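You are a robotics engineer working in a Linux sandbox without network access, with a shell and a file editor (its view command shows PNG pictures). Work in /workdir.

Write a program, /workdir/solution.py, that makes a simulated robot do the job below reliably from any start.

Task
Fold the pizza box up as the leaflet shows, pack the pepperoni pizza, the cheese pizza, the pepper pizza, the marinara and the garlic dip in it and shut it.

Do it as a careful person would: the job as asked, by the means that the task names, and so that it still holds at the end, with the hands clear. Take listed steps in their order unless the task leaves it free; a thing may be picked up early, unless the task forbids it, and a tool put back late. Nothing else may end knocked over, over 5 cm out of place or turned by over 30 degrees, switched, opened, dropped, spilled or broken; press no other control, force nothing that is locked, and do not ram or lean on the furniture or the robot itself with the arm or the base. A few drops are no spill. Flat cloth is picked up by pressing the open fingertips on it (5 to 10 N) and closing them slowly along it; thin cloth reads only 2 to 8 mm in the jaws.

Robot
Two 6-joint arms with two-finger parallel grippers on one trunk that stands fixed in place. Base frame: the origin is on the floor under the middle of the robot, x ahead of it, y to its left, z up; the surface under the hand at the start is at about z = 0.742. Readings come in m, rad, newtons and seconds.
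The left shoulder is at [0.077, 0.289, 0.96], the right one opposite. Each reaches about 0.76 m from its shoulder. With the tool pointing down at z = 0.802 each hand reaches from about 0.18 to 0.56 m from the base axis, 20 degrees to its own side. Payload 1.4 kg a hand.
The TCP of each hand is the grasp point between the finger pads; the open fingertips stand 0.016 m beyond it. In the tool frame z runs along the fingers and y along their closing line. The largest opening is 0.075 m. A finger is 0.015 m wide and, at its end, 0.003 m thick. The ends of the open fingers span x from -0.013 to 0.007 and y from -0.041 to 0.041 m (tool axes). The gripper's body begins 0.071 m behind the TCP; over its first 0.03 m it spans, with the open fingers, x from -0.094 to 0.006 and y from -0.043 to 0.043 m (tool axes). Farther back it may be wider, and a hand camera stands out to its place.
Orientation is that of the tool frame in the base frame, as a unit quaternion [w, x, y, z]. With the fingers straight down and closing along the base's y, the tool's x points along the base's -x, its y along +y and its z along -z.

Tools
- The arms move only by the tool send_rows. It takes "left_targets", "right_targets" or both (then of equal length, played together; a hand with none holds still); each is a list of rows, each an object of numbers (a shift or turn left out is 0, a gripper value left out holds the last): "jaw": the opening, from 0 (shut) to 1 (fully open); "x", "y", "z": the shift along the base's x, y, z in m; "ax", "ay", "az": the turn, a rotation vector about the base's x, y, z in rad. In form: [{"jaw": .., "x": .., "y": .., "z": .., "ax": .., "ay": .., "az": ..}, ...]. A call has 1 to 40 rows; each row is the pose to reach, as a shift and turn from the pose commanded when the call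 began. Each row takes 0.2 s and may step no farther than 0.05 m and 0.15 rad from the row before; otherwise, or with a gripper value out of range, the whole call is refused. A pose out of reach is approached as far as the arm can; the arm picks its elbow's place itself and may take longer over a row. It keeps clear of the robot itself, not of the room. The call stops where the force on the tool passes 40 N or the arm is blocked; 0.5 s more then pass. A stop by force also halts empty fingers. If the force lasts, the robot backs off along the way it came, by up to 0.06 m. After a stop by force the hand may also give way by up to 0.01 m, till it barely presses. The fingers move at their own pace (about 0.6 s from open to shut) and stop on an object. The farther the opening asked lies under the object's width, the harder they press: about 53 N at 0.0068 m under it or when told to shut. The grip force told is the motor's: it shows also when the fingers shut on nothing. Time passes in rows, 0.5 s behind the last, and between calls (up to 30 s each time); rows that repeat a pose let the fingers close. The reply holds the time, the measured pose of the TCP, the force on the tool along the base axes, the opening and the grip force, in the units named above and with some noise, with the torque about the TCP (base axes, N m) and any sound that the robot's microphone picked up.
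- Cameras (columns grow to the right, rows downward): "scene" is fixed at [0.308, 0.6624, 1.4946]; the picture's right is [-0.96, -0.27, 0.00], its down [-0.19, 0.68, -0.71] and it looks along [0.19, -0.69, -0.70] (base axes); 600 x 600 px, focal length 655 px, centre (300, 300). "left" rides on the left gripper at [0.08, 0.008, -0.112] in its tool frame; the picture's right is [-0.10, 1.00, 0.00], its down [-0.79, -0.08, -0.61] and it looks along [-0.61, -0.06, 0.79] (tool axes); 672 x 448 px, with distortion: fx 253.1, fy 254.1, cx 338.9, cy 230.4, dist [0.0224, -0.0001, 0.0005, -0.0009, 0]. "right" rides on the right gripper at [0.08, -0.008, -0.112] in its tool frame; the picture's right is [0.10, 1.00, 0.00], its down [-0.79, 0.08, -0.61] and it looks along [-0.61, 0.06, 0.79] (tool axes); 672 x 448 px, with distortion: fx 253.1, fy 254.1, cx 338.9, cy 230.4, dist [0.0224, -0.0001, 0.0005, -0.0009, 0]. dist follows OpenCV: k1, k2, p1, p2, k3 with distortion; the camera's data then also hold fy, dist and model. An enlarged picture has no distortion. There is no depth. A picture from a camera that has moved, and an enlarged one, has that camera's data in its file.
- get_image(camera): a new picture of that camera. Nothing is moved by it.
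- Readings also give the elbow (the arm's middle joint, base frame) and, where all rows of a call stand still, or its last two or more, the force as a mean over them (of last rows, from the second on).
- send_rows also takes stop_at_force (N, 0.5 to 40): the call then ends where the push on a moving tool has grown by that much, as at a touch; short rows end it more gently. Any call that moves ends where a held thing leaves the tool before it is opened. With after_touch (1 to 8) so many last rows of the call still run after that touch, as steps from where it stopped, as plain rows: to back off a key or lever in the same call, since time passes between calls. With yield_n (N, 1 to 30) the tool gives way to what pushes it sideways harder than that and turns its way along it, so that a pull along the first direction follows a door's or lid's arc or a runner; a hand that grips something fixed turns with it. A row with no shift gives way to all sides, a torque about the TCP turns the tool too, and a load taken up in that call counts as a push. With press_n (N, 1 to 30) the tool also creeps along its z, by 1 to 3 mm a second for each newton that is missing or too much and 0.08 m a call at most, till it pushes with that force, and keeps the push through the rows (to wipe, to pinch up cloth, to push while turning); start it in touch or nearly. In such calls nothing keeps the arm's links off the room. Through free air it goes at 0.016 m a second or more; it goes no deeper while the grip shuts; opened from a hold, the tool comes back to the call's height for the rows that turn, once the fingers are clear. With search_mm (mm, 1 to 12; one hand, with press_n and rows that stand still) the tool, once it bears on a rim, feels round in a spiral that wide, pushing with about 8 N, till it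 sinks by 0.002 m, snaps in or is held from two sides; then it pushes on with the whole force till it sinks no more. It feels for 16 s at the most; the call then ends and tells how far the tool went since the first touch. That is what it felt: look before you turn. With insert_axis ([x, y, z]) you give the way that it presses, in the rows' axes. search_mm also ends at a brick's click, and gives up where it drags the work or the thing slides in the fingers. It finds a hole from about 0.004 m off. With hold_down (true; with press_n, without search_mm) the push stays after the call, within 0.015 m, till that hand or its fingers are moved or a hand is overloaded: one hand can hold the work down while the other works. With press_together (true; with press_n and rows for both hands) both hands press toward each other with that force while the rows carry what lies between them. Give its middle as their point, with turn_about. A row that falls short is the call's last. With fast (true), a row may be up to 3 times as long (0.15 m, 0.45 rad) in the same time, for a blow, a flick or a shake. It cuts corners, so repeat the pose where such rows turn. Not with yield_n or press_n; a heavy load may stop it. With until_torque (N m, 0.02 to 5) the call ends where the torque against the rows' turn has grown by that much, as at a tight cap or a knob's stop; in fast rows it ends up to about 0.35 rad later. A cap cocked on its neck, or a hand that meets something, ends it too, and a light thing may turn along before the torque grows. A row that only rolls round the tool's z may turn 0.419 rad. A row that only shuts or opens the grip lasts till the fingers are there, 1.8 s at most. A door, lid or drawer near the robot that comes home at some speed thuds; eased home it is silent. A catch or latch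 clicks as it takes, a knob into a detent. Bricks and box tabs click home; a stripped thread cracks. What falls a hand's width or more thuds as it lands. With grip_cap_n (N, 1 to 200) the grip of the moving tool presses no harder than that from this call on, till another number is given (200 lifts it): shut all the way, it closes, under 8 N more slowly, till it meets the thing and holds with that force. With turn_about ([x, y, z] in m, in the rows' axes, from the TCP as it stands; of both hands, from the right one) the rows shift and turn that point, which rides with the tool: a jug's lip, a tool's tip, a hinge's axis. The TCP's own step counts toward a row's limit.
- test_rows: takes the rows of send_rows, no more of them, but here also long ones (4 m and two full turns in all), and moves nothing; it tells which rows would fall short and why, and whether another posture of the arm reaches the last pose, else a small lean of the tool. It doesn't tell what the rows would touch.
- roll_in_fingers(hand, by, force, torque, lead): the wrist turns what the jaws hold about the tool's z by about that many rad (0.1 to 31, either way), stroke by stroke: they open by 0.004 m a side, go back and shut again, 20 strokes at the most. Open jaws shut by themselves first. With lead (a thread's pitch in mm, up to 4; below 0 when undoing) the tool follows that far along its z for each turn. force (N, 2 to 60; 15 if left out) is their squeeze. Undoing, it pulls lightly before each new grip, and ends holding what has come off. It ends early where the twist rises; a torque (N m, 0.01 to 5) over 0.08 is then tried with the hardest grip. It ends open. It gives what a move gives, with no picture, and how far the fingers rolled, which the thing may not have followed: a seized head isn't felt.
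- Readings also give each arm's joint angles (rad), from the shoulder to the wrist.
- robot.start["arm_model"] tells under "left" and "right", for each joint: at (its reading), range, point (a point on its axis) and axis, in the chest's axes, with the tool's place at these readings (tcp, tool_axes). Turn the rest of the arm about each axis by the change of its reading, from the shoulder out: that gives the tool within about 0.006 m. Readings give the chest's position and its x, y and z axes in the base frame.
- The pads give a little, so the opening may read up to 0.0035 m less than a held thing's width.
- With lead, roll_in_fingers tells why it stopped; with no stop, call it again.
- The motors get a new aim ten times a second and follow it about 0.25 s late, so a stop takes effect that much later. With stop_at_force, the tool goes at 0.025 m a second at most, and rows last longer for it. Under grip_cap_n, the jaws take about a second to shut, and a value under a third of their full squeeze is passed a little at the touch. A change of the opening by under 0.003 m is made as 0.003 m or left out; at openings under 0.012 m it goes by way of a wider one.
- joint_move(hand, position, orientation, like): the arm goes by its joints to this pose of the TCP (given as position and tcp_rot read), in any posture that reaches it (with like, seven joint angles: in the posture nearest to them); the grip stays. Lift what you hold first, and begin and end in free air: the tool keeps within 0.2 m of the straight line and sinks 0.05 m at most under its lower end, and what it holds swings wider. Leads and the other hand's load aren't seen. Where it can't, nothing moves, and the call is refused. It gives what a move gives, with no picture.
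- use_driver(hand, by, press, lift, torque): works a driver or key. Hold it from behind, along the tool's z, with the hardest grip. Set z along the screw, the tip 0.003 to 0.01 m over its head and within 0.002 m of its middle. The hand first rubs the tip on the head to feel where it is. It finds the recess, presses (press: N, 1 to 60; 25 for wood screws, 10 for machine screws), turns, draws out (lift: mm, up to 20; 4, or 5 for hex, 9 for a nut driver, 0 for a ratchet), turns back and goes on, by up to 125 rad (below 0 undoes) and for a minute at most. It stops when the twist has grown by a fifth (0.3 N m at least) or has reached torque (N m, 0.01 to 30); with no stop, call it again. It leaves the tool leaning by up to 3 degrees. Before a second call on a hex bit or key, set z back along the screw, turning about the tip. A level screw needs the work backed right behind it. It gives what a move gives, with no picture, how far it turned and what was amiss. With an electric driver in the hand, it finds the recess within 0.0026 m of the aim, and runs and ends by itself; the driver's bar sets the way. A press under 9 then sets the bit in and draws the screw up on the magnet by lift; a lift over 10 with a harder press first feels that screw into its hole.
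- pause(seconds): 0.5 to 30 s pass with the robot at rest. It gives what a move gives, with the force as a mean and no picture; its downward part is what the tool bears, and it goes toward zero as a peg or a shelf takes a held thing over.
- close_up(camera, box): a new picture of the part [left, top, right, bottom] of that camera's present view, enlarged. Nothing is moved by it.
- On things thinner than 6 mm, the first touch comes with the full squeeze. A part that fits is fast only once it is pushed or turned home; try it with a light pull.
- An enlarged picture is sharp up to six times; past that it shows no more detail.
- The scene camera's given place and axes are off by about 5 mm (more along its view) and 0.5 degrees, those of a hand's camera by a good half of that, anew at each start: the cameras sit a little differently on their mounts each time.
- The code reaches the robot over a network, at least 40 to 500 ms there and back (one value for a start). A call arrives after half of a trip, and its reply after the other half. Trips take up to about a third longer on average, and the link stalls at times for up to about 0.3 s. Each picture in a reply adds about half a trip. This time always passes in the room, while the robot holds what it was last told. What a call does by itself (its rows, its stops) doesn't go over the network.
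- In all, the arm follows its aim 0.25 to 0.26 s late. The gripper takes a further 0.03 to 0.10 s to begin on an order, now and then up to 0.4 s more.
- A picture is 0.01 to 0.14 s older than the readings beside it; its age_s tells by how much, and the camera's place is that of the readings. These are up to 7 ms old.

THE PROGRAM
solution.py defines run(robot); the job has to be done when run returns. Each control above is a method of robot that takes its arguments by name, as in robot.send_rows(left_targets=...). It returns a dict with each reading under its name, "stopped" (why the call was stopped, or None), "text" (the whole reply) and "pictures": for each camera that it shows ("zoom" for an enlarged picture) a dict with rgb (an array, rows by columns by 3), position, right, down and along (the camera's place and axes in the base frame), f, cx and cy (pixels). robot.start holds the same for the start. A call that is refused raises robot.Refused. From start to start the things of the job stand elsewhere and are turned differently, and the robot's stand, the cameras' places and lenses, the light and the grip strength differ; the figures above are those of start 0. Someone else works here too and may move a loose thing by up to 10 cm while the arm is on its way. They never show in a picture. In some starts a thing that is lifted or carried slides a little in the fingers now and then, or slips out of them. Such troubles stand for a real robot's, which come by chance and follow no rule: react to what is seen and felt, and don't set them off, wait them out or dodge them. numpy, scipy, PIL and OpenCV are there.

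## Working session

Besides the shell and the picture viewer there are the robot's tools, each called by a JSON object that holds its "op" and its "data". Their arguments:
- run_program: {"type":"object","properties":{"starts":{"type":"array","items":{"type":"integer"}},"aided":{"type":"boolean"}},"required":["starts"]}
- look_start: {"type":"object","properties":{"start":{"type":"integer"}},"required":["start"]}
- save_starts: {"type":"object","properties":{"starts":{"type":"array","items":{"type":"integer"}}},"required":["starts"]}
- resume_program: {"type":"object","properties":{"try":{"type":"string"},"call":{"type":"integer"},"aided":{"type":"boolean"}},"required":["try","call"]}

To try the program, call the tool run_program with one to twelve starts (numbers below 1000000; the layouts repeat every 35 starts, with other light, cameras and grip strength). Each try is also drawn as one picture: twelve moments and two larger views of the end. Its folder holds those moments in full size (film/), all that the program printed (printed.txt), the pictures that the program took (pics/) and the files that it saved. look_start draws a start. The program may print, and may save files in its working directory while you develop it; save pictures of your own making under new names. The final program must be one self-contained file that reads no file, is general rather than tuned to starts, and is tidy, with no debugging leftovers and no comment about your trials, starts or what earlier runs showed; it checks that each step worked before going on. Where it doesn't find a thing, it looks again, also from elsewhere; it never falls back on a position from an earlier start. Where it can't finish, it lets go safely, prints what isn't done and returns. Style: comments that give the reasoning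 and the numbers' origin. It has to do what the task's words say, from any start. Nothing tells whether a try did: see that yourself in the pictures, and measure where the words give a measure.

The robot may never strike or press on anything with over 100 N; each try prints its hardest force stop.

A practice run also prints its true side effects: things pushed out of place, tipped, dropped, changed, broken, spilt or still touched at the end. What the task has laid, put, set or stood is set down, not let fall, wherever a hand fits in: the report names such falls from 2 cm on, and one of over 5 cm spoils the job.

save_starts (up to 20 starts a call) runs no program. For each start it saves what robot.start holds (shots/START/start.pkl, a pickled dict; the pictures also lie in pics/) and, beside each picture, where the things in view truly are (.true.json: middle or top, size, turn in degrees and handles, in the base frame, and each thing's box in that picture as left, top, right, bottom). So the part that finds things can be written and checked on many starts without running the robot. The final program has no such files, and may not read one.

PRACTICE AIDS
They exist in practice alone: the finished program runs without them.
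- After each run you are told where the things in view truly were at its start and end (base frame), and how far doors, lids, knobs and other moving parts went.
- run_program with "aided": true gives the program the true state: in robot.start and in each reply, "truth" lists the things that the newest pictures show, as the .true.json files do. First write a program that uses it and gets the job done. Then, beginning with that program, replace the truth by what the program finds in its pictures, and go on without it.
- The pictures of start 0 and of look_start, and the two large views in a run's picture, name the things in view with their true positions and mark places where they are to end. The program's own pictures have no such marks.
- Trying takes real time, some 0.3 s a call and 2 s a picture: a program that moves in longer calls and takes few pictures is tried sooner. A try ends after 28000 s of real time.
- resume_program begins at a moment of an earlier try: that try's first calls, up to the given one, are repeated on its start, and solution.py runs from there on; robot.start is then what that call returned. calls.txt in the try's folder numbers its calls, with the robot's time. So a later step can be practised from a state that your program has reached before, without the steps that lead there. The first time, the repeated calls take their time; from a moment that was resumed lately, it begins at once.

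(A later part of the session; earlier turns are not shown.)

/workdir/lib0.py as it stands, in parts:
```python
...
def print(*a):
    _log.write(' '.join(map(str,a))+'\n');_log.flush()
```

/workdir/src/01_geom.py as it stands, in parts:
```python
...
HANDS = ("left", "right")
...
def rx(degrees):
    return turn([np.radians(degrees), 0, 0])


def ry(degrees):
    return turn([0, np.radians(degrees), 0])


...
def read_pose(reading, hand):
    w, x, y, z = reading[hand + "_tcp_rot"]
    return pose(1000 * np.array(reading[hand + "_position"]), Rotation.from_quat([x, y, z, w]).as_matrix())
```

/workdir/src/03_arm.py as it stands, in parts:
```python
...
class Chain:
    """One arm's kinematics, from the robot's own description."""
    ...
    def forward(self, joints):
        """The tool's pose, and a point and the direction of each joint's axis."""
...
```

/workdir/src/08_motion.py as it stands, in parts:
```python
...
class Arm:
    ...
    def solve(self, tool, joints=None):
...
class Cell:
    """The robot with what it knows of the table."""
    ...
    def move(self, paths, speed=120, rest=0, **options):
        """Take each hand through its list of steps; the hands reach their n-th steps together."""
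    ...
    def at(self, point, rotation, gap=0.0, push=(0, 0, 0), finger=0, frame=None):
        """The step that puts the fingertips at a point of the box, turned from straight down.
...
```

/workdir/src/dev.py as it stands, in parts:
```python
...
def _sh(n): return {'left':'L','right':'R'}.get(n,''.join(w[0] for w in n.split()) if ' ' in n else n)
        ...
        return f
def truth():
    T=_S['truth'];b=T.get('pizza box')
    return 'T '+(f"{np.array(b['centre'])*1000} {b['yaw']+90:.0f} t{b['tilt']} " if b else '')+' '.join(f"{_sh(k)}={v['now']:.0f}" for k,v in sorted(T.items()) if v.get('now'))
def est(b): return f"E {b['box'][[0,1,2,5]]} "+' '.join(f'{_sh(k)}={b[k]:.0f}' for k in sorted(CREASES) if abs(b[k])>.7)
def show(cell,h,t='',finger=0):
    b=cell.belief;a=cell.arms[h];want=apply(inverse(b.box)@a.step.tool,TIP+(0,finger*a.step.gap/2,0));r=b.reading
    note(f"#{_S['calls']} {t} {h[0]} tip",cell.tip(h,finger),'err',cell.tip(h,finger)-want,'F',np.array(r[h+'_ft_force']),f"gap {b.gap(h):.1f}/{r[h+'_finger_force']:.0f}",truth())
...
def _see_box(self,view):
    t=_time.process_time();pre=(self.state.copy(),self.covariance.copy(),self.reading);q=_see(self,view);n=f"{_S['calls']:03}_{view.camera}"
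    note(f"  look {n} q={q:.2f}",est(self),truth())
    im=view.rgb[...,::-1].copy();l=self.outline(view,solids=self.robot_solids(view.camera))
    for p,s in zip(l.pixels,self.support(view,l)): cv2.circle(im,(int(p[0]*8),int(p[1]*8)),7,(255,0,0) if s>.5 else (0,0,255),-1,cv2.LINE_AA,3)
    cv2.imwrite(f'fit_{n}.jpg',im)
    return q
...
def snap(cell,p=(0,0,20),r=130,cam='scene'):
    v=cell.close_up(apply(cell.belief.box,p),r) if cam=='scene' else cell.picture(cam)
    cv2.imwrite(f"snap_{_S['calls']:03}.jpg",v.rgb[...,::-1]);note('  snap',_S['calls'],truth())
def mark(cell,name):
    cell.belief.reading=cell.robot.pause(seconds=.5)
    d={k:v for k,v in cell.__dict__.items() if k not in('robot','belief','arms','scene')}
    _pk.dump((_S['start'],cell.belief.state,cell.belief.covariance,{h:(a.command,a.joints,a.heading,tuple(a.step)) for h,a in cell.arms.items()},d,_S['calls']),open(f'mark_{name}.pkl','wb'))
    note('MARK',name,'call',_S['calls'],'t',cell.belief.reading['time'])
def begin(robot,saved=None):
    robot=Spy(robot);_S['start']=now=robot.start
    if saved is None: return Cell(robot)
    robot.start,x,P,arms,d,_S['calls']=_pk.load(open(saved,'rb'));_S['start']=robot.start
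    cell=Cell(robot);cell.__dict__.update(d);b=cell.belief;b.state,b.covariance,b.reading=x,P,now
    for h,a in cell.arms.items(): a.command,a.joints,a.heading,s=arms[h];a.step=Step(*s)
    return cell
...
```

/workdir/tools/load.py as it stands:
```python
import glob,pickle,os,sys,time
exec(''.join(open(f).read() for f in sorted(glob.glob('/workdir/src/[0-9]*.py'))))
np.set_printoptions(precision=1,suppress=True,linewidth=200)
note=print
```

{"op": "resume_program", "data": {"try": "006_start10", "call": 22, "aided": true}}

```text
start 10: the program ran to its end; ended at 68 s after 53 calls; force stops 0; side effects: pz box is still touched; pz box left side is still touched; picture: runs/007_start10/film.png
truly, at the start (base frame, m): pizza box middle [0.381, -0.158, 0.737], turned -94.0 degrees; pepperoni pizza middle [0.582, 0.08, 0.753], turned -96.0 degrees; pizza box inside top [0.383, -0.158, 0.738], turned -94.0 degrees; cheese pizza middle [0.509, 0.088, 0.753], turned -94.0 degrees; pepper pizza middle [0.435, 0.096, 0.753], turned -97.0 degrees; marinara middle [0.368, 0.144, 0.754], turned -96.0 degrees; garlic dip middle [0.359, 0.065, 0.754], turned -96.0 degrees; orange t-shirt middle [0.399, 0.347, 0.762], its own corners (two of the hem, then the upper outer ends) [[0.416, 0.289, 0.741], [0.373, 0.32, 0.737], [0.434, 0.352, 0.736], [0.254, 0.362, 0.742]], the middle of its top edge [0.366, 0.391, 0.737], 20% lying open; pizza box left front ear middle [0.286, -0.036, 0.737], turned to -0.0 degrees (shut 90.0, open 0.0); pizza box wall top middle [0.252, -0.15, 0.737], turned to -0.0 degrees (shut 90.0, open 0.0); pizza box front wall middle [0.28, -0.152, 0.737], turned to -0.0 degrees (shut 90.0, open 0.0); pizza box inner wall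 middle [0.225, -0.148, 0.737], turned to 0.0 degrees (shut 90.0, open 0.0); wooden serving board middle [0.468, 0.093, 0.739], turned -96.0 degrees; pizza box left side middle [0.388, -0.042, 0.737], turned to 0.0 degrees (shut 90.0, open 0.0); pizza box right front ear middle [0.271, -0.268, 0.737], turned to -0.0 degrees (shut 90.0, open 0.0); yo-yo middle [0.592, 0.209, 0.751], turned -96.0 degrees
truly, at the end (base frame, m): pizza box middle [0.381, -0.159, 0.737], turned -94.0 degrees; pepperoni pizza middle [0.582, 0.08, 0.753], turned -96.0 degrees; pizza box inside top [0.383, -0.159, 0.738], turned -94.0 degrees; cheese pizza middle [0.509, 0.088, 0.753], turned -94.0 degrees; pepper pizza middle [0.435, 0.096, 0.753], turned -97.0 degrees; garlic dip middle [0.359, 0.065, 0.754], turned -96.0 degrees; pizza box left side middle [0.388, -0.043, 0.737], turned to 1.2 degrees (shut 90.0, open 0.0); pizza box front wall middle [0.28, -0.152, 0.737], turned to 0.0 degrees (shut 90.0, open 0.0); pizza box back wall middle [0.482, -0.165, 0.737], turned to 0.0 degrees (shut 90.0, open 0.0); pizza box left back ear middle [0.489, -0.05, 0.737], turned to 0.1 degrees (shut 90.0, open 0.0); pizza box left front ear middle [0.286, -0.037, 0.737], turned to 0.1 degrees (shut 90.0, open 0.0); pizza box right side middle [0.373, -0.275, 0.737], turned to 0.0 degrees (shut 90.0, open 0.0); pizza box wall top middle [0.252, -0.151, 0.737], turned to -0.0 degrees (shut 90.0, open 0.0); wooden serving board middle [0.468, 0.093, 0.739], turned -96.0 degrees; pizza box right front ear middle [0.271, -0.268, 0.737], turned to 0.0 degrees (shut 90.0, open 0.0); pizza box right back ear middle [0.474, -0.281, 0.737], turned to 0.0 degrees (shut 90.0, open 0.0)
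truly, parts that move: pizza box left front ear turns from 90 (shut) to 0 (open) degrees: -0 at the start, -0 to 0.1 on the way, 0.1 at the end; pizza box wall top turns from 90 (shut) to 0 (open) degrees: -0 at the start, -0 to -0 on the way, -0 at the end; pizza box front wall turns from 90 (shut) to 0 (open) degrees: -0 at the start, -0 to -0 on the way, 0 at the end; pizza box inner wall turns from 90 (shut) to 0 (open) degrees: 0 at the start, 0 to 0 on the way, 0 at the end; pizza box left side turns from 90 (shut) to 0 (open) degrees: 0 at the start, 0 to 2.8 on the way, 1.2 at the end; pizza box right front ear turns from 90 (shut) to 0 (open) degrees: -0 at the start, -0 to -0 on the way, 0 at the end; pizza box right side turns from 90 (shut) to 0 (open) degrees: 0 at the start, 0 to 0 on the way, 0 at the end; pizza box left back ear turns from 90 (shut) to 0 (open) degrees: 0 at the start, 0 to 0.1 on the way, 0.1 at the end
```

```bash
cd /workdir; ./last 3 0.8 'snap*' | sed 's/T \[ 381. -158.  737.\] -4 t0//'
```

```text
runs/007_start10
#23  r tip [-1.8  0.2  0.7] err [-1.8  0.2 -0.8] F [-0.7 -1.2 17.4] gap 0.0/41  
  look 024_right q=0.97 E [ 378.1 -155.6  739.4   -3.2]   
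-- 10 4
#27  l tip [ -1.4 142.8  -0.2] err [-1.4  1.6  1.3] F [-1.8  2.7  0.7] gap 29.7/0 T [ 381. -159.  737.] -4 t0 lbe=0 lfe=0
#28  l tip [ -0.5 137.6  -0.4] err [-0.5 -3.6  1.1] F [-2.   5.8  2.4] gap 29.8/1 T [ 381. -159.  737.] -4 t0 lbe=0 lfe=0
#29  l tip [ -0.4 137.5  -0.1] err [-0.4 -3.7  1.4] F [-0.5  4.8  1.8] gap 30.0/2 T [ 381. -159.  737.] -4 t0 lbe=0 lfe=0
#30  l tip [ -0.1 137.3   1. ] err [-0.1 -3.8 -1. ] F [ 2.9  2.4 -1.1] gap 30.0/2 T [ 381. -159.  737.] -4 t0 L=0 lbe=0 lfe=0
  look 032_left q=0.63 E [ 378.1 -155.6  738.9   -3.3]  T [ 381. -159.  737.] -4 t0 L=0 lbe=0 lfe=0
#33  l tip [  0.  138.3   1.2] err [ 0.  -2.4 -4.2] F [ 0.4  3.3 -0.8] gap 30.0/2 T [ 381. -159.  737.] -4 t0 L=0 lbe=0 lfe=0
#34  l tip [ -0.2 138.7   3.9] err [-0.2 -1.  -6.7] F [ 0.9  3.4 -1.8] gap 30.0/2 T [ 381. -159.  737.] -4 t0 L=3 lbe=0 lfe=0
-- 10 8
#37  l tip [  0.1 140.9  -0.5] err [ 0.1 -0.3  1. ] F [-1.8  2.2  1.8] gap 29.7/0 T [ 381. -159.  737.] -4 t0 L=1 lbe=0 lfe=0
#38  l tip [  0.6 137.2   0.4] err [ 0.6 -4.   1.9] F [-0.7  6.8 -0.7] gap 30.3/3 T [ 381. -159.  737.] -4 t0 L=1 lbe=0 lfe=0
#39  l tip [  0.7 137.    0.8] err [ 0.7 -4.2  2.3] F [-0.7  8.2  0.9] gap 30.3/3 T [ 381. -159.  737.] -4 t0 L=1 lbe=0 lfe=0
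#40  l tip [  1.  136.9   2.3] err [ 1.  -4.2  0.3] F [ 0.6  6.3 -1.5] gap 30.3/4 T [ 381. -159.  737.] -4 t0 L=2 lbe=0 lfe=0
  look 042_left q=0.36 E [ 378.1 -155.6  738.9   -3.3]  T [ 381. -159.  737.] -4 t0 L=2 lbe=0 lfe=0
#43  l tip [  0.8 137.1   2.6] err [ 0.8 -3.6 -2.9] F [0.6 8.2 0. ] gap 30.3/4 T [ 381. -159.  737.] -4 t0 L=2 lbe=0 lfe=0
#44  l tip [  0.7 137.2   2.6] err [ 0.7 -2.5 -8. ] F [1.2 7.7 0.4] gap 30.3/3 T [ 381. -159.  737.] -4 t0 L=2 lbe=0 lfe=0
-- 25 4
#47  l tip [ -1.4 142.9  -0.2] err [-1.4  1.7  1.3] F [-1.4  3.4  2.9] gap 29.7/0 T [ 381. -159.  737.] -4 t0 L=1 lbe=0 lfe=0
#48  l tip [ -2.1 138.8   0.4] err [-2.1 -2.4  1.9] F [-0.8  4.4  0.9] gap 30.0/2 T [ 381. -159.  737.] -4 t0 L=1 lbe=0 lfe=0
#49  l tip [ -2.2 138.8   0.4] err [-2.2 -2.4  1.9] F [-1.6  5.6  1.1] gap 30.0/2 T [ 381. -159.  737.] -4 t0 L=1 lbe=0 lfe=0
#50  l tip [ -1.9 138.6   1.1] err [-1.9 -2.5 -0.9] F [-2.   3.8  0.1] gap 30.0/1 T [ 381. -159.  737.] -4 t0 L=1 lbe=0 lfe=0
  look 052_left q=0.77 E [ 378.2 -156.1  738.5   -3.4]  T [ 381. -159.  737.] -4 t0 L=1 lbe=0 lfe=0
#53  l tip [ -1.6 139.4   1.1] err [-1.6 -1.3 -4.4] F [-1.   4.7 -1.8] gap 30.0/2 T [ 381. -159.  737.] -4 t0 L=1 lbe=0 lfe=0
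#54  l tip [ -1.5 139.5   1.9] err [-1.5 -0.3 -8.7] F [ 0.4  4.  -0.7] gap 30.0/1 T [ 381. -159.  737.] -4 t0 L=2 lbe=0 lfe=0
-- 25 8
#57  l tip [ -1.3 140.6  -0.2] err [-1.3 -0.6  1.3] F [-0.7  3.4  2.3] gap 29.8/1 T [ 381. -159.  737.] -4 t0 L=1 lbe=0 lfe=0
#58  l tip [ -1.3 137.6   0.8] err [-1.3 -3.6  2.3] F [0.3 7.7 3. ] gap 30.1/3 T [ 381. -159.  737.] -4 t0 L=1 lbe=0 lfe=0
#59  l tip [ -1.2 137.6   0.9] err [-1.2 -3.6  2.4] F [1.6 9.5 1. ] gap 30.3/3 T [ 381. -159.  737.] -4 t0 L=1 lbe=0 lfe=0
#60  l tip [ -0.8 137.8   1.5] err [-0.8 -3.3 -0.5] F [1.4 7.3 0.8] gap 30.3/3 T [ 381. -159.  737.] -4 t0 L=1 lbe=0 lfe=0
  look 062_left q=0.61 E [ 378.2 -156.2  738.3   -3.4]  T [ 381. -159.  737.] -4 t0 L=1 lbe=0 lfe=0
#63  l tip [ -0.9 138.    1.2] err [-0.9 -2.7 -4.2] F [-1.1  7.2  0.1] gap 30.1/3 T [ 381. -159.  737.] -4 t0 L=1 lbe=0 lfe=0
#64  l tip [ -0.9 138.1   1.7] err [-0.9 -1.6 -8.9] F [ 2.1  7.7 -1.2] gap 30.3/3 T [ 381. -159.  737.] -4 t0 L=1 lbe=0 lfe=0
-- 40 8
#67  l tip [ -1.  140.7  -0.6] err [-1.  -0.5  0.9] F [-0.6  2.2  1.5] gap 29.7/0 T [ 381. -159.  737.] -4 t0 L=1 lbe=0 lfe=0
#68  l tip [ -1.  138.2   0.4] err [-1.  -3.   1.9] F [-0.9  9.   1.6] gap 30.1/2 T [ 381. -159.  737.] -4 t0 L=1 lbe=0 lfe=0
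#69  l tip [ -0.8 137.9   0.9] err [-0.8 -3.3  2.4] F [0.2 7.2 0.8] gap 30.1/3 T [ 381. -159.  737.] -4 t0 L=1 lbe=0 lfe=0
#70  l tip [ -0.7 138.1   1.3] err [-0.7 -3.  -0.7] F [0.4 8.  0.6] gap 30.1/3 T [ 381. -159.  737.] -4 t0 L=1 lbe=0 lfe=0
  look 072_left q=0.73 E [ 378.3 -156.9  738.3   -3.4]  T [ 381. -159.  737.] -4 t0 L=1 lbe=0 lfe=0
#73  l tip [ -0.3 138.5   0.5] err [-0.3 -2.3 -5. ] F [ 1.8  6.3 -0.4] gap 30.1/2 T [ 381. -159.  737.] -4 t0 L=1 lbe=0 lfe=0
#74  l tip [ -0.4 138.7   0.5] err [ -0.4  -1.  -10.1] F [ 0.2  6.1 -0.8] gap 30.1/2 T [ 381. -159.  737.] -4 t0 L=1 lbe=0 lfe=0
MARK up call 75 t 67.80
```

```bash
cd /workdir; cp runs/007_start10/mark_up.pkl m.pkl; python3 - <<'E'
s=open('src/dev.py').read()
s=s.replace("""    return 'T '+(f"{np.array(b['centre'])*1000} {b['yaw']+90:.0f} t{b['tilt']} " if b else '')+' '.join(f"{_sh(k)}={v['now']:.0f}" for k,v in sorted(T.items()) if v.get('now'))""",
"""    now={_sh(k):f"{v['now']:.0f}".replace('-0','0') for k,v in sorted(T.items()) if 'now' in v}
    if b: now['box']='(%.0f %.0f %.0f y%.0f t%.0f)'%(*np.array(b['centre'])*1000,b['yaw']+90,b['tilt'])
    old=_S.setdefault('told',{});out=' '.join(f'{k}={v}' for k,v in now.items() if old.get(k,'0')!=v or(full and v!='0'));old.update(now)
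    return 'T '+out if out else ''""").replace("def truth():","def truth(full=False):").replace("est(self),truth())","est(self),truth(True))")
open('src/dev.py','w').write(s)
E
cat > exp.py <<'E'
def run(robot):
    cell=begin(robot,'/workdir/m.pkl');b=cell.belief;at=cell.at
    snap(cell,cam='right')
    L=lambda y,z,p=(0,0,0),t=40,g=30:{'left':[at((0,y,z),rx(-t),g,push=p,finger=1)]}
    for up in (1,2,3,4,5,6,7,8,10):
        cell.move(L(141,0,(0,-6,up)),speed=20);show(cell,'left',up,finger=1)
        if _S['truth']['left']['now']>15: break
    snap(cell,cam='right')
    for y,z in ((128,10),(120,15),(110,20),(100,25),(93,28)):
        cell.move(L(y,z,(0,-up*.5,up*.5),30,60),speed=20);show(cell,'left',finger=1)
    snap(cell,cam='right')
    cell.move(L(135,15,t=30,g=75),speed=30);show(cell,'left',finger=1)
    b.reading=cell.robot.pause(seconds=10);show(cell,'left')
    snap(cell,cam='left')
    mark(cell,'up')
E
./mk
```

```text
(no output)
```

{"op": "resume_program", "data": {"try": "007_start10", "call": 75, "aided": true}}

```text
start 10: the program ran to its end; ended at 97 s after 21 calls; force stops 0; side effects: pz box is still touched; picture: runs/008_start10/film.png
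truly, at the start (base frame, m): pizza box middle [0.381, -0.158, 0.737], turned -94.0 degrees; pepperoni pizza middle [0.582, 0.08, 0.753], turned -96.0 degrees; pizza box inside top [0.383, -0.158, 0.738], turned -94.0 degrees; cheese pizza middle [0.509, 0.088, 0.753], turned -94.0 degrees; pepper pizza middle [0.435, 0.096, 0.753], turned -97.0 degrees; marinara middle [0.368, 0.144, 0.754], turned -96.0 degrees; garlic dip middle [0.359, 0.065, 0.754], turned -96.0 degrees; orange t-shirt middle [0.399, 0.347, 0.762], its own corners (two of the hem, then the upper outer ends) [[0.416, 0.289, 0.741], [0.373, 0.32, 0.737], [0.434, 0.352, 0.736], [0.254, 0.362, 0.742]], the middle of its top edge [0.366, 0.391, 0.737], 20% lying open; pizza box left front ear middle [0.286, -0.036, 0.737], turned to -0.0 degrees (shut 90.0, open 0.0); pizza box wall top middle [0.252, -0.15, 0.737], turned to -0.0 degrees (shut 90.0, open 0.0); pizza box front wall middle [0.28, -0.152, 0.737], turned to -0.0 degrees (shut 90.0, open 0.0); pizza box inner wall middle [0.225, -0.148, 0.737], turned to 0.0 degrees (shut 90.0, open 0.0); wooden serving board middle [0.468, 0.093, 0.739], turned -96.0 degrees; pizza box left side middle [0.388, -0.042, 0.737], turned to 0.0 degrees (shut 90.0, open 0.0); pizza box right front ear middle [0.271, -0.268, 0.737], turned to -0.0 degrees (shut 90.0, open 0.0); yo-yo middle [0.592, 0.209, 0.751], turned -96.0 degrees
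truly, at the end (base frame, m): pizza box middle [0.381, -0.16, 0.737], turned -94.0 degrees; pepperoni pizza middle [0.582, 0.08, 0.753], turned -96.0 degrees; pizza box inside top [0.383, -0.16, 0.738], turned -94.0 degrees; cheese pizza middle [0.509, 0.088, 0.753], turned -94.0 degrees; pepper pizza middle [0.435, 0.096, 0.753], turned -97.0 degrees; garlic dip middle [0.359, 0.065, 0.754], turned -96.0 degrees; pizza box left side middle [0.388, -0.044, 0.737], turned to 0.3 degrees (shut 90.0, open 0.0); pizza box front wall middle [0.28, -0.153, 0.737], turned to 0.0 degrees (shut 90.0, open 0.0); pizza box back wall middle [0.482, -0.166, 0.737], turned to 0.0 degrees (shut 90.0, open 0.0); pizza box left front ear middle [0.286, -0.037, 0.737], turned to 0.1 degrees (shut 90.0, open 0.0); pizza box left back ear middle [0.489, -0.05, 0.737], turned to 0.1 degrees (shut 90.0, open 0.0); pizza box right side middle [0.373, -0.276, 0.737], turned to 0.0 degrees (shut 90.0, open 0.0); pizza box wall top middle [0.252, -0.151, 0.737], turned to -0.0 degrees (shut 90.0, open 0.0); pizza box right front ear middle [0.271, -0.269, 0.737], turned to 0.0 degrees (shut 90.0, open 0.0); pizza box right back ear middle [0.474, -0.282, 0.737], turned to 0.0 degrees (shut 90.0, open 0.0); pizza box inner wall middle [0.225, -0.15, 0.737], turned to -0.0 degrees (shut 90.0, open 0.0)
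truly, parts that move: pizza box left front ear turns from 90 (shut) to 0 (open) degrees: -0 at the start, -0 to 0.1 on the way, 0.1 at the end; pizza box wall top turns from 90 (shut) to 0 (open) degrees: -0 at the start, -0 to -0 on the way, -0 at the end; pizza box front wall turns from 90 (shut) to 0 (open) degrees: -0 at the start, -0 to -0 on the way, 0 at the end; pizza box inner wall turns from 90 (shut) to 0 (open) degrees: 0 at the start, 0 to 0 on the way, -0 at the end; pizza box left side turns from 90 (shut) to 0 (open) degrees: 0 at the start, 0 to 4.9 on the way, 0.3 at the end; pizza box right front ear turns from 90 (shut) to 0 (open) degrees: -0 at the start, -0 to -0 on the way, 0 at the end; pizza box back wall turns from 90 (shut) to 0 (open) degrees: 0 at the start, 0 to 0 on the way, 0 at the end; pizza box left back ear turns from 90 (shut) to 0 (open) degrees: 0 at the start, 0 to 0.1 on the way, 0.1 at the end
```

```bash
cd /workdir; ./last 2 0.8 'snap*'
```

```text
runs/008_start10
  snap 76 T L=1 box=(381 -159 737 y-4 t0)
#77 1 l tip [ -0.4 139.1   0. ] err [-0.4 -1.9  0. ] F [0.9 6.1 1.2] gap 30.1/2 
#78 2 l tip [ -0.1 138.9   0.3] err [-0.1 -2.1  0.3] F [0.2 7.3 0.7] gap 30.1/3 
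#79 3 l tip [  0.1 138.7   0.8] err [ 0.1 -2.3  0.8] F [ 1.2  7.  -0.7] gap 30.1/3 T L=2
#80 4 l tip [ -0.1 138.5   1.5] err [-0.1 -2.5  1.5] F [-0.8  7.  -0.8] gap 30.1/2 
#81 5 l tip [  0.1 138.2   2.2] err [ 0.1 -2.8  2.2] F [ 2.3  6.8 -0.6] gap 30.3/3 
#82 6 l tip [  0.4 138.1   2.9] err [ 0.4 -2.9  2.9] F [ 0.3  8.1 -1.2] gap 30.4/4 T L=3
#83 7 l tip [  0.3 137.9   3.9] err [ 0.3 -3.1  3.9] F [ 0.   8.6 -1. ] gap 30.3/3 T L=5
#84 8 l tip [  0.5 137.8   4.5] err [ 0.5 -3.2  4.5] F [ 0.7  9.5 -1.5] gap 30.4/4 
#85 10 l tip [  2.9 100.   41.1] err [  2.9 -41.   41.1] F [-2.3  0.2  0.5] gap 29.7/0 T L=0 box=(381 -160 737 y-4 t0)
  snap 86 
#87  l tip [ 9.  85.5 45. ] err [  9.  -42.5  35. ] F [-1.   1.1  0.9] gap 59.5/0 
#88  l tip [ 9.3 77.5 51.6] err [  9.3 -42.5  36.6] F [-1.3  1.9  0.4] gap 59.5/0 
#89  l tip [ 8.7 66.7 57.3] err [  8.7 -43.3  37.3] F [-1.4  0.3 -0.4] gap 59.5/0 
#90  l tip [ 8.9 60.  61.3] err [  8.9 -40.   36.3] F [-0.5  3.9  1.1] gap 59.4/0 
#91  l tip [ 7.9 60.  62.6] err [  7.9 -33.   34.6] F [-1.1  3.8  0.9] gap 59.2/0 
  snap 92 
#93  l tip [ -0.3 129.8  13.5] err [-0.3 -5.2 -1.5] F [ 1.  -0.6 -1.6] gap 75.0/0 
#94  l tip [-1.1 98.8 32.7] err [-1.1 -3.7 -1.1] F [ 1.4 -0.8 -0.8] gap 75.0/0 
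  snap 95 
MARK up call 96 t 96.60
```

View /workdir/v/m.png

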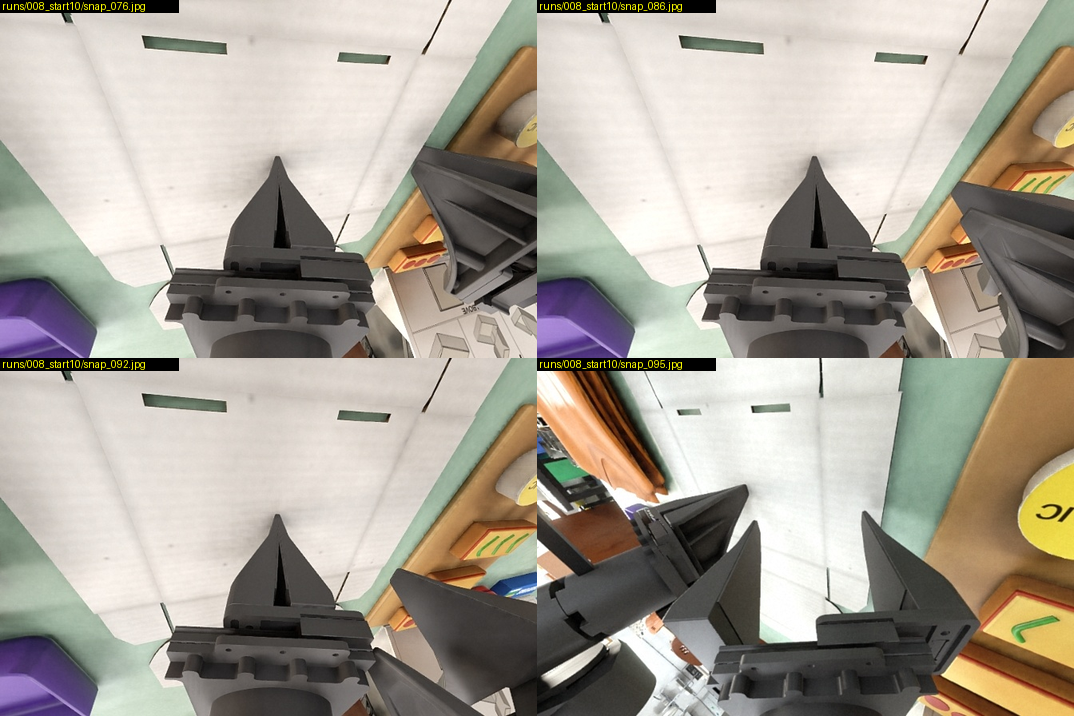

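```bash
cd /workdir; cp runs/006_start10/mark_hold.pkl m.pkl; cat >> src/dev.py <<'E'
_send=Cell.send;_rec=open('rec.pkl','wb')
def _send2(self,steps,**o):
    r=_send(self,steps,**o);b=self.belief
    _pk.dump((_S['calls'],{h:(a.command,a.joints,a.heading,tuple(a.step)) for h,a in self.arms.items()},{k:v for k,v in b.reading.items() if k!='pictures'},b.state),_rec);_rec.flush();return r
Cell.send=_send2
E
cat > exp.py <<'E'
def run(robot):
    cell=begin(robot,'/workdir/m.pkl');b=cell.belief;at=cell.at
    for RL,RR in ((rx(-15),rx(15)),(rx(-35),rx(0)@ry(-20))):
        cell.move({'left':[at((0,110,15),RL)],'right':[at((0,-70,15),RR)]},speed=80)
        cell.move({'left':[at((0,110,1.5),RL)],'right':[at((0,-70,1.5),RR)]},speed=40)
        for p in ((0,0,-4),(0,0,-8),(0,0,-14),(3,0,-14),(6,0,-14),(-3,0,-14),(-6,0,-14),(0,3,-14),(0,6,-14),(0,-3,-14),(0,-6,-14),(0,0,-20),(0,0,-8),(0,0,0)):
            cell.move({'left':[at((0,110,1.5),RL,push=p)],'right':[at((0,-70,1.5),RR,push=p)]},speed=30,rest=4);show(cell,'left',p);show(cell,'right')
E
./mk
cat >> tools/load.py <<'E'
def recs(d):
    f=open(d+'/rec.pkl','rb');R=[]
    while True:
        try: R.append(pickle.load(f))
        except EOFError: return R
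def newest(): return max(glob.glob('/workdir/runs/*'),key=os.path.getmtime)
E
cat > /tmp/a.py <<'E'
exec(open('/workdir/tools/load.py').read())
np.set_printoptions(precision=2)
S=pickle.load(open('shots/10/start.pkl','rb'))
for h in HANDS:
    ch=Chain(S,h);E=[];Ta=[]
    for n,arms,rd,x in recs(newest()):
        qc,_=ch.solve(arms[h][0],ch.rest);qm,_=ch.solve(read_pose(rd,h),qc)
        t,P,A=ch.forward(qm);F=np.array(rd.get(h+'_mean force',rd[h+'_ft_force']));tau=np.cross(A,t[:3,3]-P)@F/1000+A@rd[h+'_moment']
        E.append(qc-qm);Ta.append(-tau)
        if h=='left' and len(E)<17: print(arms[h][3][2].round(),-F,rd[h+'_moment'],np.degrees(qc-qm),-tau,np.degrees(qm-arms[h][1]).round(1))
    E=np.array(E);Ta=np.array(Ta)
    print(h,'kp',(E*Ta).sum(0)/(E*E).sum(0),[round(np.corrcoef(E[:,j],Ta[:,j])[0,1].item(),2) for j in range(6)])
E
```

```text
(no output)
```

{"op": "resume_program", "data": {"try": "006_start10", "call": 22, "aided": true}}

```text
start 10: the program ran to its end; ended at 81 s after 32 calls; force stops 0; side effects: pz box is still touched; pz box left side is still touched; picture: runs/009_start10/film.png
truly, at the start (base frame, m): pizza box middle [0.381, -0.158, 0.737], turned -94.0 degrees; pepperoni pizza middle [0.582, 0.08, 0.753], turned -96.0 degrees; pizza box inside top [0.383, -0.158, 0.738], turned -94.0 degrees; cheese pizza middle [0.509, 0.088, 0.753], turned -94.0 degrees; pepper pizza middle [0.435, 0.096, 0.753], turned -97.0 degrees; marinara middle [0.368, 0.144, 0.754], turned -96.0 degrees; garlic dip middle [0.359, 0.065, 0.754], turned -96.0 degrees; orange t-shirt middle [0.399, 0.347, 0.762], its own corners (two of the hem, then the upper outer ends) [[0.416, 0.289, 0.741], [0.373, 0.32, 0.737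], [0.434, 0.352, 0.736], [0.254, 0.362, 0.742]], the middle of its top edge [0.366, 0.391, 0.737], 20% lying open; pizza box left front ear middle [0.286, -0.036, 0.737], turned to -0.0 degrees (shut 90.0, open 0.0); pizza box wall top middle [0.252, -0.15, 0.737], turned to -0.0 degrees (shut 90.0, open 0.0); pizza box front wall middle [0.28, -0.152, 0.737], turned to -0.0 degrees (shut 90.0, open 0.0); pizza box inner wall middle [0.225, -0.148, 0.737], turned to 0.0 degrees (shut 90.0, open 0.0); wooden serving board middle [0.468, 0.093, 0.739], turned -96.0 degrees; pizza box left side middle [0.388, -0.042, 0.737], turned to 0.0 degrees (shut 90.0, open 0.0); pizza box right front ear middle [0.271, -0.268, 0.737], turned to -0.0 degrees (shut 90.0, open 0.0); yo-yo middle [0.592, 0.209, 0.751], turned -96.0 degrees
truly, at the end (base frame, m): pizza box middle [0.378, -0.172, 0.737], turned -92.0 degrees; pepperoni pizza middle [0.582, 0.08, 0.753], turned -96.0 degrees; pizza box inside top [0.38, -0.172, 0.738], turned -92.0 degrees; cheese pizza middle [0.509, 0.088, 0.753], turned -94.0 degrees; pepper pizza middle [0.435, 0.096, 0.753], turned -97.0 degrees; garlic dip middle [0.359, 0.065, 0.754], turned -96.0 degrees; pizza box left side middle [0.383, -0.056, 0.737], turned to -0.0 degrees (shut 90.0, open 0.0); pizza box right side middle [0.374, -0.288, 0.737], turned to 0.0 degrees (shut 90.0, open 0.0); pizza box left back ear middle [0.484, -0.06, 0.737], turned to 0.1 degrees (shut 90.0, open 0.0); pizza box left front ear middle [0.28, -0.052, 0.737], turned to 0.0 degrees (shut 90.0, open 0.0); pizza box front wall middle [0.277, -0.168, 0.737], turned to 0.0 degrees (shut 90.0, open 0.0); pizza box right front ear middle [0.272, -0.284, 0.737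], turned to 0.0 degrees (shut 90.0, open 0.0); pizza box back wall middle [0.48, -0.176, 0.737], turned to 0.0 degrees (shut 90.0, open 0.0); pizza box right back ear middle [0.475, -0.292, 0.737], turned to 0.0 degrees (shut 90.0, open 0.0); pizza box wall top middle [0.249, -0.167, 0.737], turned to 0.0 degrees (shut 90.0, open 0.0); wooden serving board middle [0.468, 0.093, 0.739], turned -96.0 degrees
truly, parts that move: pizza box left front ear turns from 90 (shut) to 0 (open) degrees: -0 at the start, -0 to -0 on the way, 0 at the end; pizza box wall top turns from 90 (shut) to 0 (open) degrees: -0 at the start, -0 to -0 on the way, 0 at the end; pizza box front wall turns from 90 (shut) to 0 (open) degrees: -0 at the start, -0 to -0 on the way, 0 at the end; pizza box inner wall turns from 90 (shut) to 0 (open) degrees: 0 at the start, 0 to 0 on the way, 0 at the end; pizza box left side turns from 90 (shut) to 0 (open) degrees: 0 at the start, 0 to 0 on the way, -0 at the end; pizza box right front ear turns from 90 (shut) to 0 (open) degrees: -0 at the start, -0 to -0 on the way, 0 at the end; pizza box back wall turns from 90 (shut) to 0 (open) degrees: 0 at the start, 0 to 0 on the way, 0 at the end; pizza box left back ear turns from 90 (shut) to 0 (open) degrees: 0 at the start, 0 to 0.1 on the way, 0.1 at the end
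```

```bash
cd /workdir; python3 /tmp/a.py
```

```text
[0. 0. 0.] [ 2.5 -2.2 -0.6] [-0.02, 0.0, 0.01] [ 0.19  0.89 -0.88  1.08  0.45 -0.15] [-0.15 -0.35 -0.96 -0.76  0.07  0.08] [ 0.1 -0.3  0.4 -0.7 -0.   0.6]
[0. 0. 0.] [ 0.2 -1.  -0.4] [-0.01, -0.04, -0.01] [ 0.12  1.43 -0.32  0.6   0.4  -0.14] [ 0.25  0.06 -0.14 -0.14 -0.08  0.06] [ 0.1 -0.8  0.8 -1.   0.   0.6]
[-0.  0. -4.] [ 0.82 -0.64 -4.23] [-0.06, 0.04, 0.0] [ 0.14  2.43  0.11  0.99  1.67 -0.69] [-0.08  1.72  0.63 -0.2   0.35 -0.03] [ 0.1 -0.5  1.1 -1.3  0.2  0.8]
[-0.  0. -8.] [ 0.19  0.17 -7.69] [0.0, 0.04, 0.03] [ 0.14  3.57  0.98  0.94  3.   -0.94] [-0.09  3.47  1.74  0.01  0.53 -0.14] [ 0.1 -0.4  0.9 -1.1  0.4  0.8]
[ -0.   0. -14.] [ -0.59  -0.43 -14.44] [-0.03, 0.04, -0.01] [ 0.08  5.29  2.14  1.    5.15 -1.26] [ 0.34  6.6   3.39  0.12  0.81 -0.15] [ 0.2 -0.1  0.7 -0.9  0.5  0.7]
[  3.  -0. -14.] [  2.76  -1.23 -14.64] [-0.02, 0.07, -0.02] [-0.33  4.92  1.59 -2.46  6.83 -1.37] [-0.58  6.03  2.34 -0.63  1.1  -0.11] [-0.1 -0.1  0.6 -0.9  0.7  0.8]
[  6.  -0. -14.] [  4.17  -1.36 -16.12] [0.02, 0.14, -0.05] [-0.98  4.45  1.21 -5.89  8.6  -1.27] [-1.05  6.4   2.22 -0.96  1.33 -0.11] [-0.2 -0.   0.4 -0.9  0.9  0.8]
[ -3.   0. -14.] [ -2.47  -0.5  -15.47] [0.01, -0.06, -0.03] [ 0.73  5.44  3.21  3.62  3.44 -1.2 ] [ 1.    7.38  4.13  0.46  0.58 -0.11] [ 0.3  0.1  0.3 -0.1  0.3  0.6]
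[ -6.   0. -14.] [ -4.56  -0.54 -14.79] [-0.04, -0.11, 0.01] [ 1.37  5.75  3.98  6.68  1.66 -1.29] [ 1.78  7.46  4.57  0.88  0.32 -0.12] [0.3 0.2 0.1 0.3 0.2 0.7]
[  0.   3. -14.] [ -0.38   2.78 -16.61] [-0.08, 0.01, 0.01] [-0.31  5.46  2.72  3.13  7.42 -1.96] [-0.77  8.01  4.57  0.6   1.35 -0.32] [-0.2 -0.   0.6 -0.5  0.5  0.7]
[  0.   6. -14.] [ -0.84   6.06 -15.99] [-0.12, 0.0, -0.02] [-1.02  5.79  3.09  5.37  9.52 -2.62] [-1.71  8.24  5.29  1.18  1.67 -0.41] [-0.2 -0.1  0.7 -0.3  0.7  0.6]
[ -0.  -3. -14.] [  0.06  -4.19 -15.61] [0.0, 0.02, -0.04] [ 0.76  5.01  1.75 -1.5   2.94 -0.71] [ 1.31  6.54  2.66 -0.55  0.5   0.03] [ 0.2 -0.1  0.6 -1.   0.5  0.9]
[ -0.  -6. -14.] [  0.15  -6.59 -15.12] [0.07, 0.04, -0.02] [ 1.47  4.82  1.15 -3.74  1.08 -0.05] [ 2.08  5.93  1.94 -0.97  0.18  0.11] [ 0.3 -0.2  0.8 -1.2  0.   1. ]
[ -0.   0. -20.] [ -0.54   0.13 -21.32] [-0.03, 0.01, -0.02] [ 0.09  7.11  3.15  1.18  7.39 -1.75] [ 0.13  9.81  5.1   0.25  1.28 -0.23] [ 0.2  0.   0.7 -0.9  0.5  0.8]
[-0.  0. -8.] [ 0.82 -1.37 -9.93] [-0.01, -0.03, -0.02] [ 0.17  3.48  1.12  0.8   3.08 -0.9 ] [ 0.14  4.24  1.81 -0.26  0.53 -0.03] [ 0.1 -0.3  0.7 -0.9  0.3  0.8]
[0. 0. 0.] [-0.3  -1.51 -4.3 ] [0.02, 0.0, -0.04] [ 0.18  0.89  0.03  0.32  0.47 -0.51] [ 0.56  1.8   0.74 -0.15  0.05  0.05] [ 0.1 -0.3  0.5 -0.7 -0.1  0.9]
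left kp [78.49 73.4  85.26  8.95 10.21  7.08] [0.96, 0.97, 0.98, 0.94, 0.99, 0.98]
right kp [ 73.95  71.09 102.54   9.97   8.8    7.92] [0.9, 0.97, 0.98, 0.99, 0.99, 0.97]
```

```bash
cd /workdir && wc -l src/*.py && cat mk last && ls runs
```

```text
   76 src/01_geom.py
  100 src/02_box.py
   44 src/03_arm.py
   61 src/04_solids.py
   74 src/05_view.py
  247 src/06_belief.py
   42 src/07_find.py
  158 src/08_motion.py
   61 src/dev.py
  863 total
#!/bin/bash
# mk exp.py : builds a development solution.py
cd /workdir; cat src/[0-9]*.py src/dev.py ${1:-exp.py} > solution.py; python3 -c "import ast;ast.parse(open('solution.py').read())"
#!/bin/bash
# last [cols scale glob...] : prints the newest run's log and makes v/m.png
cd /workdir; d=$(ls -dt runs/* | head -1); echo $d; cut -c1-230 $d/log.txt; cat $d/printed.txt; rm -f v/m.png
if [ -n "$1" ]; then c=$1; s=$2; shift 2; python3 tools/mont.py v/m.png $c $s $(for g in "$@"; do ls $d/$g; done); fi
002_start4
003_start14
004_start10
005_start10
005_start17
005_start3
006_start10
007_start10
008_start10
009_start10
```

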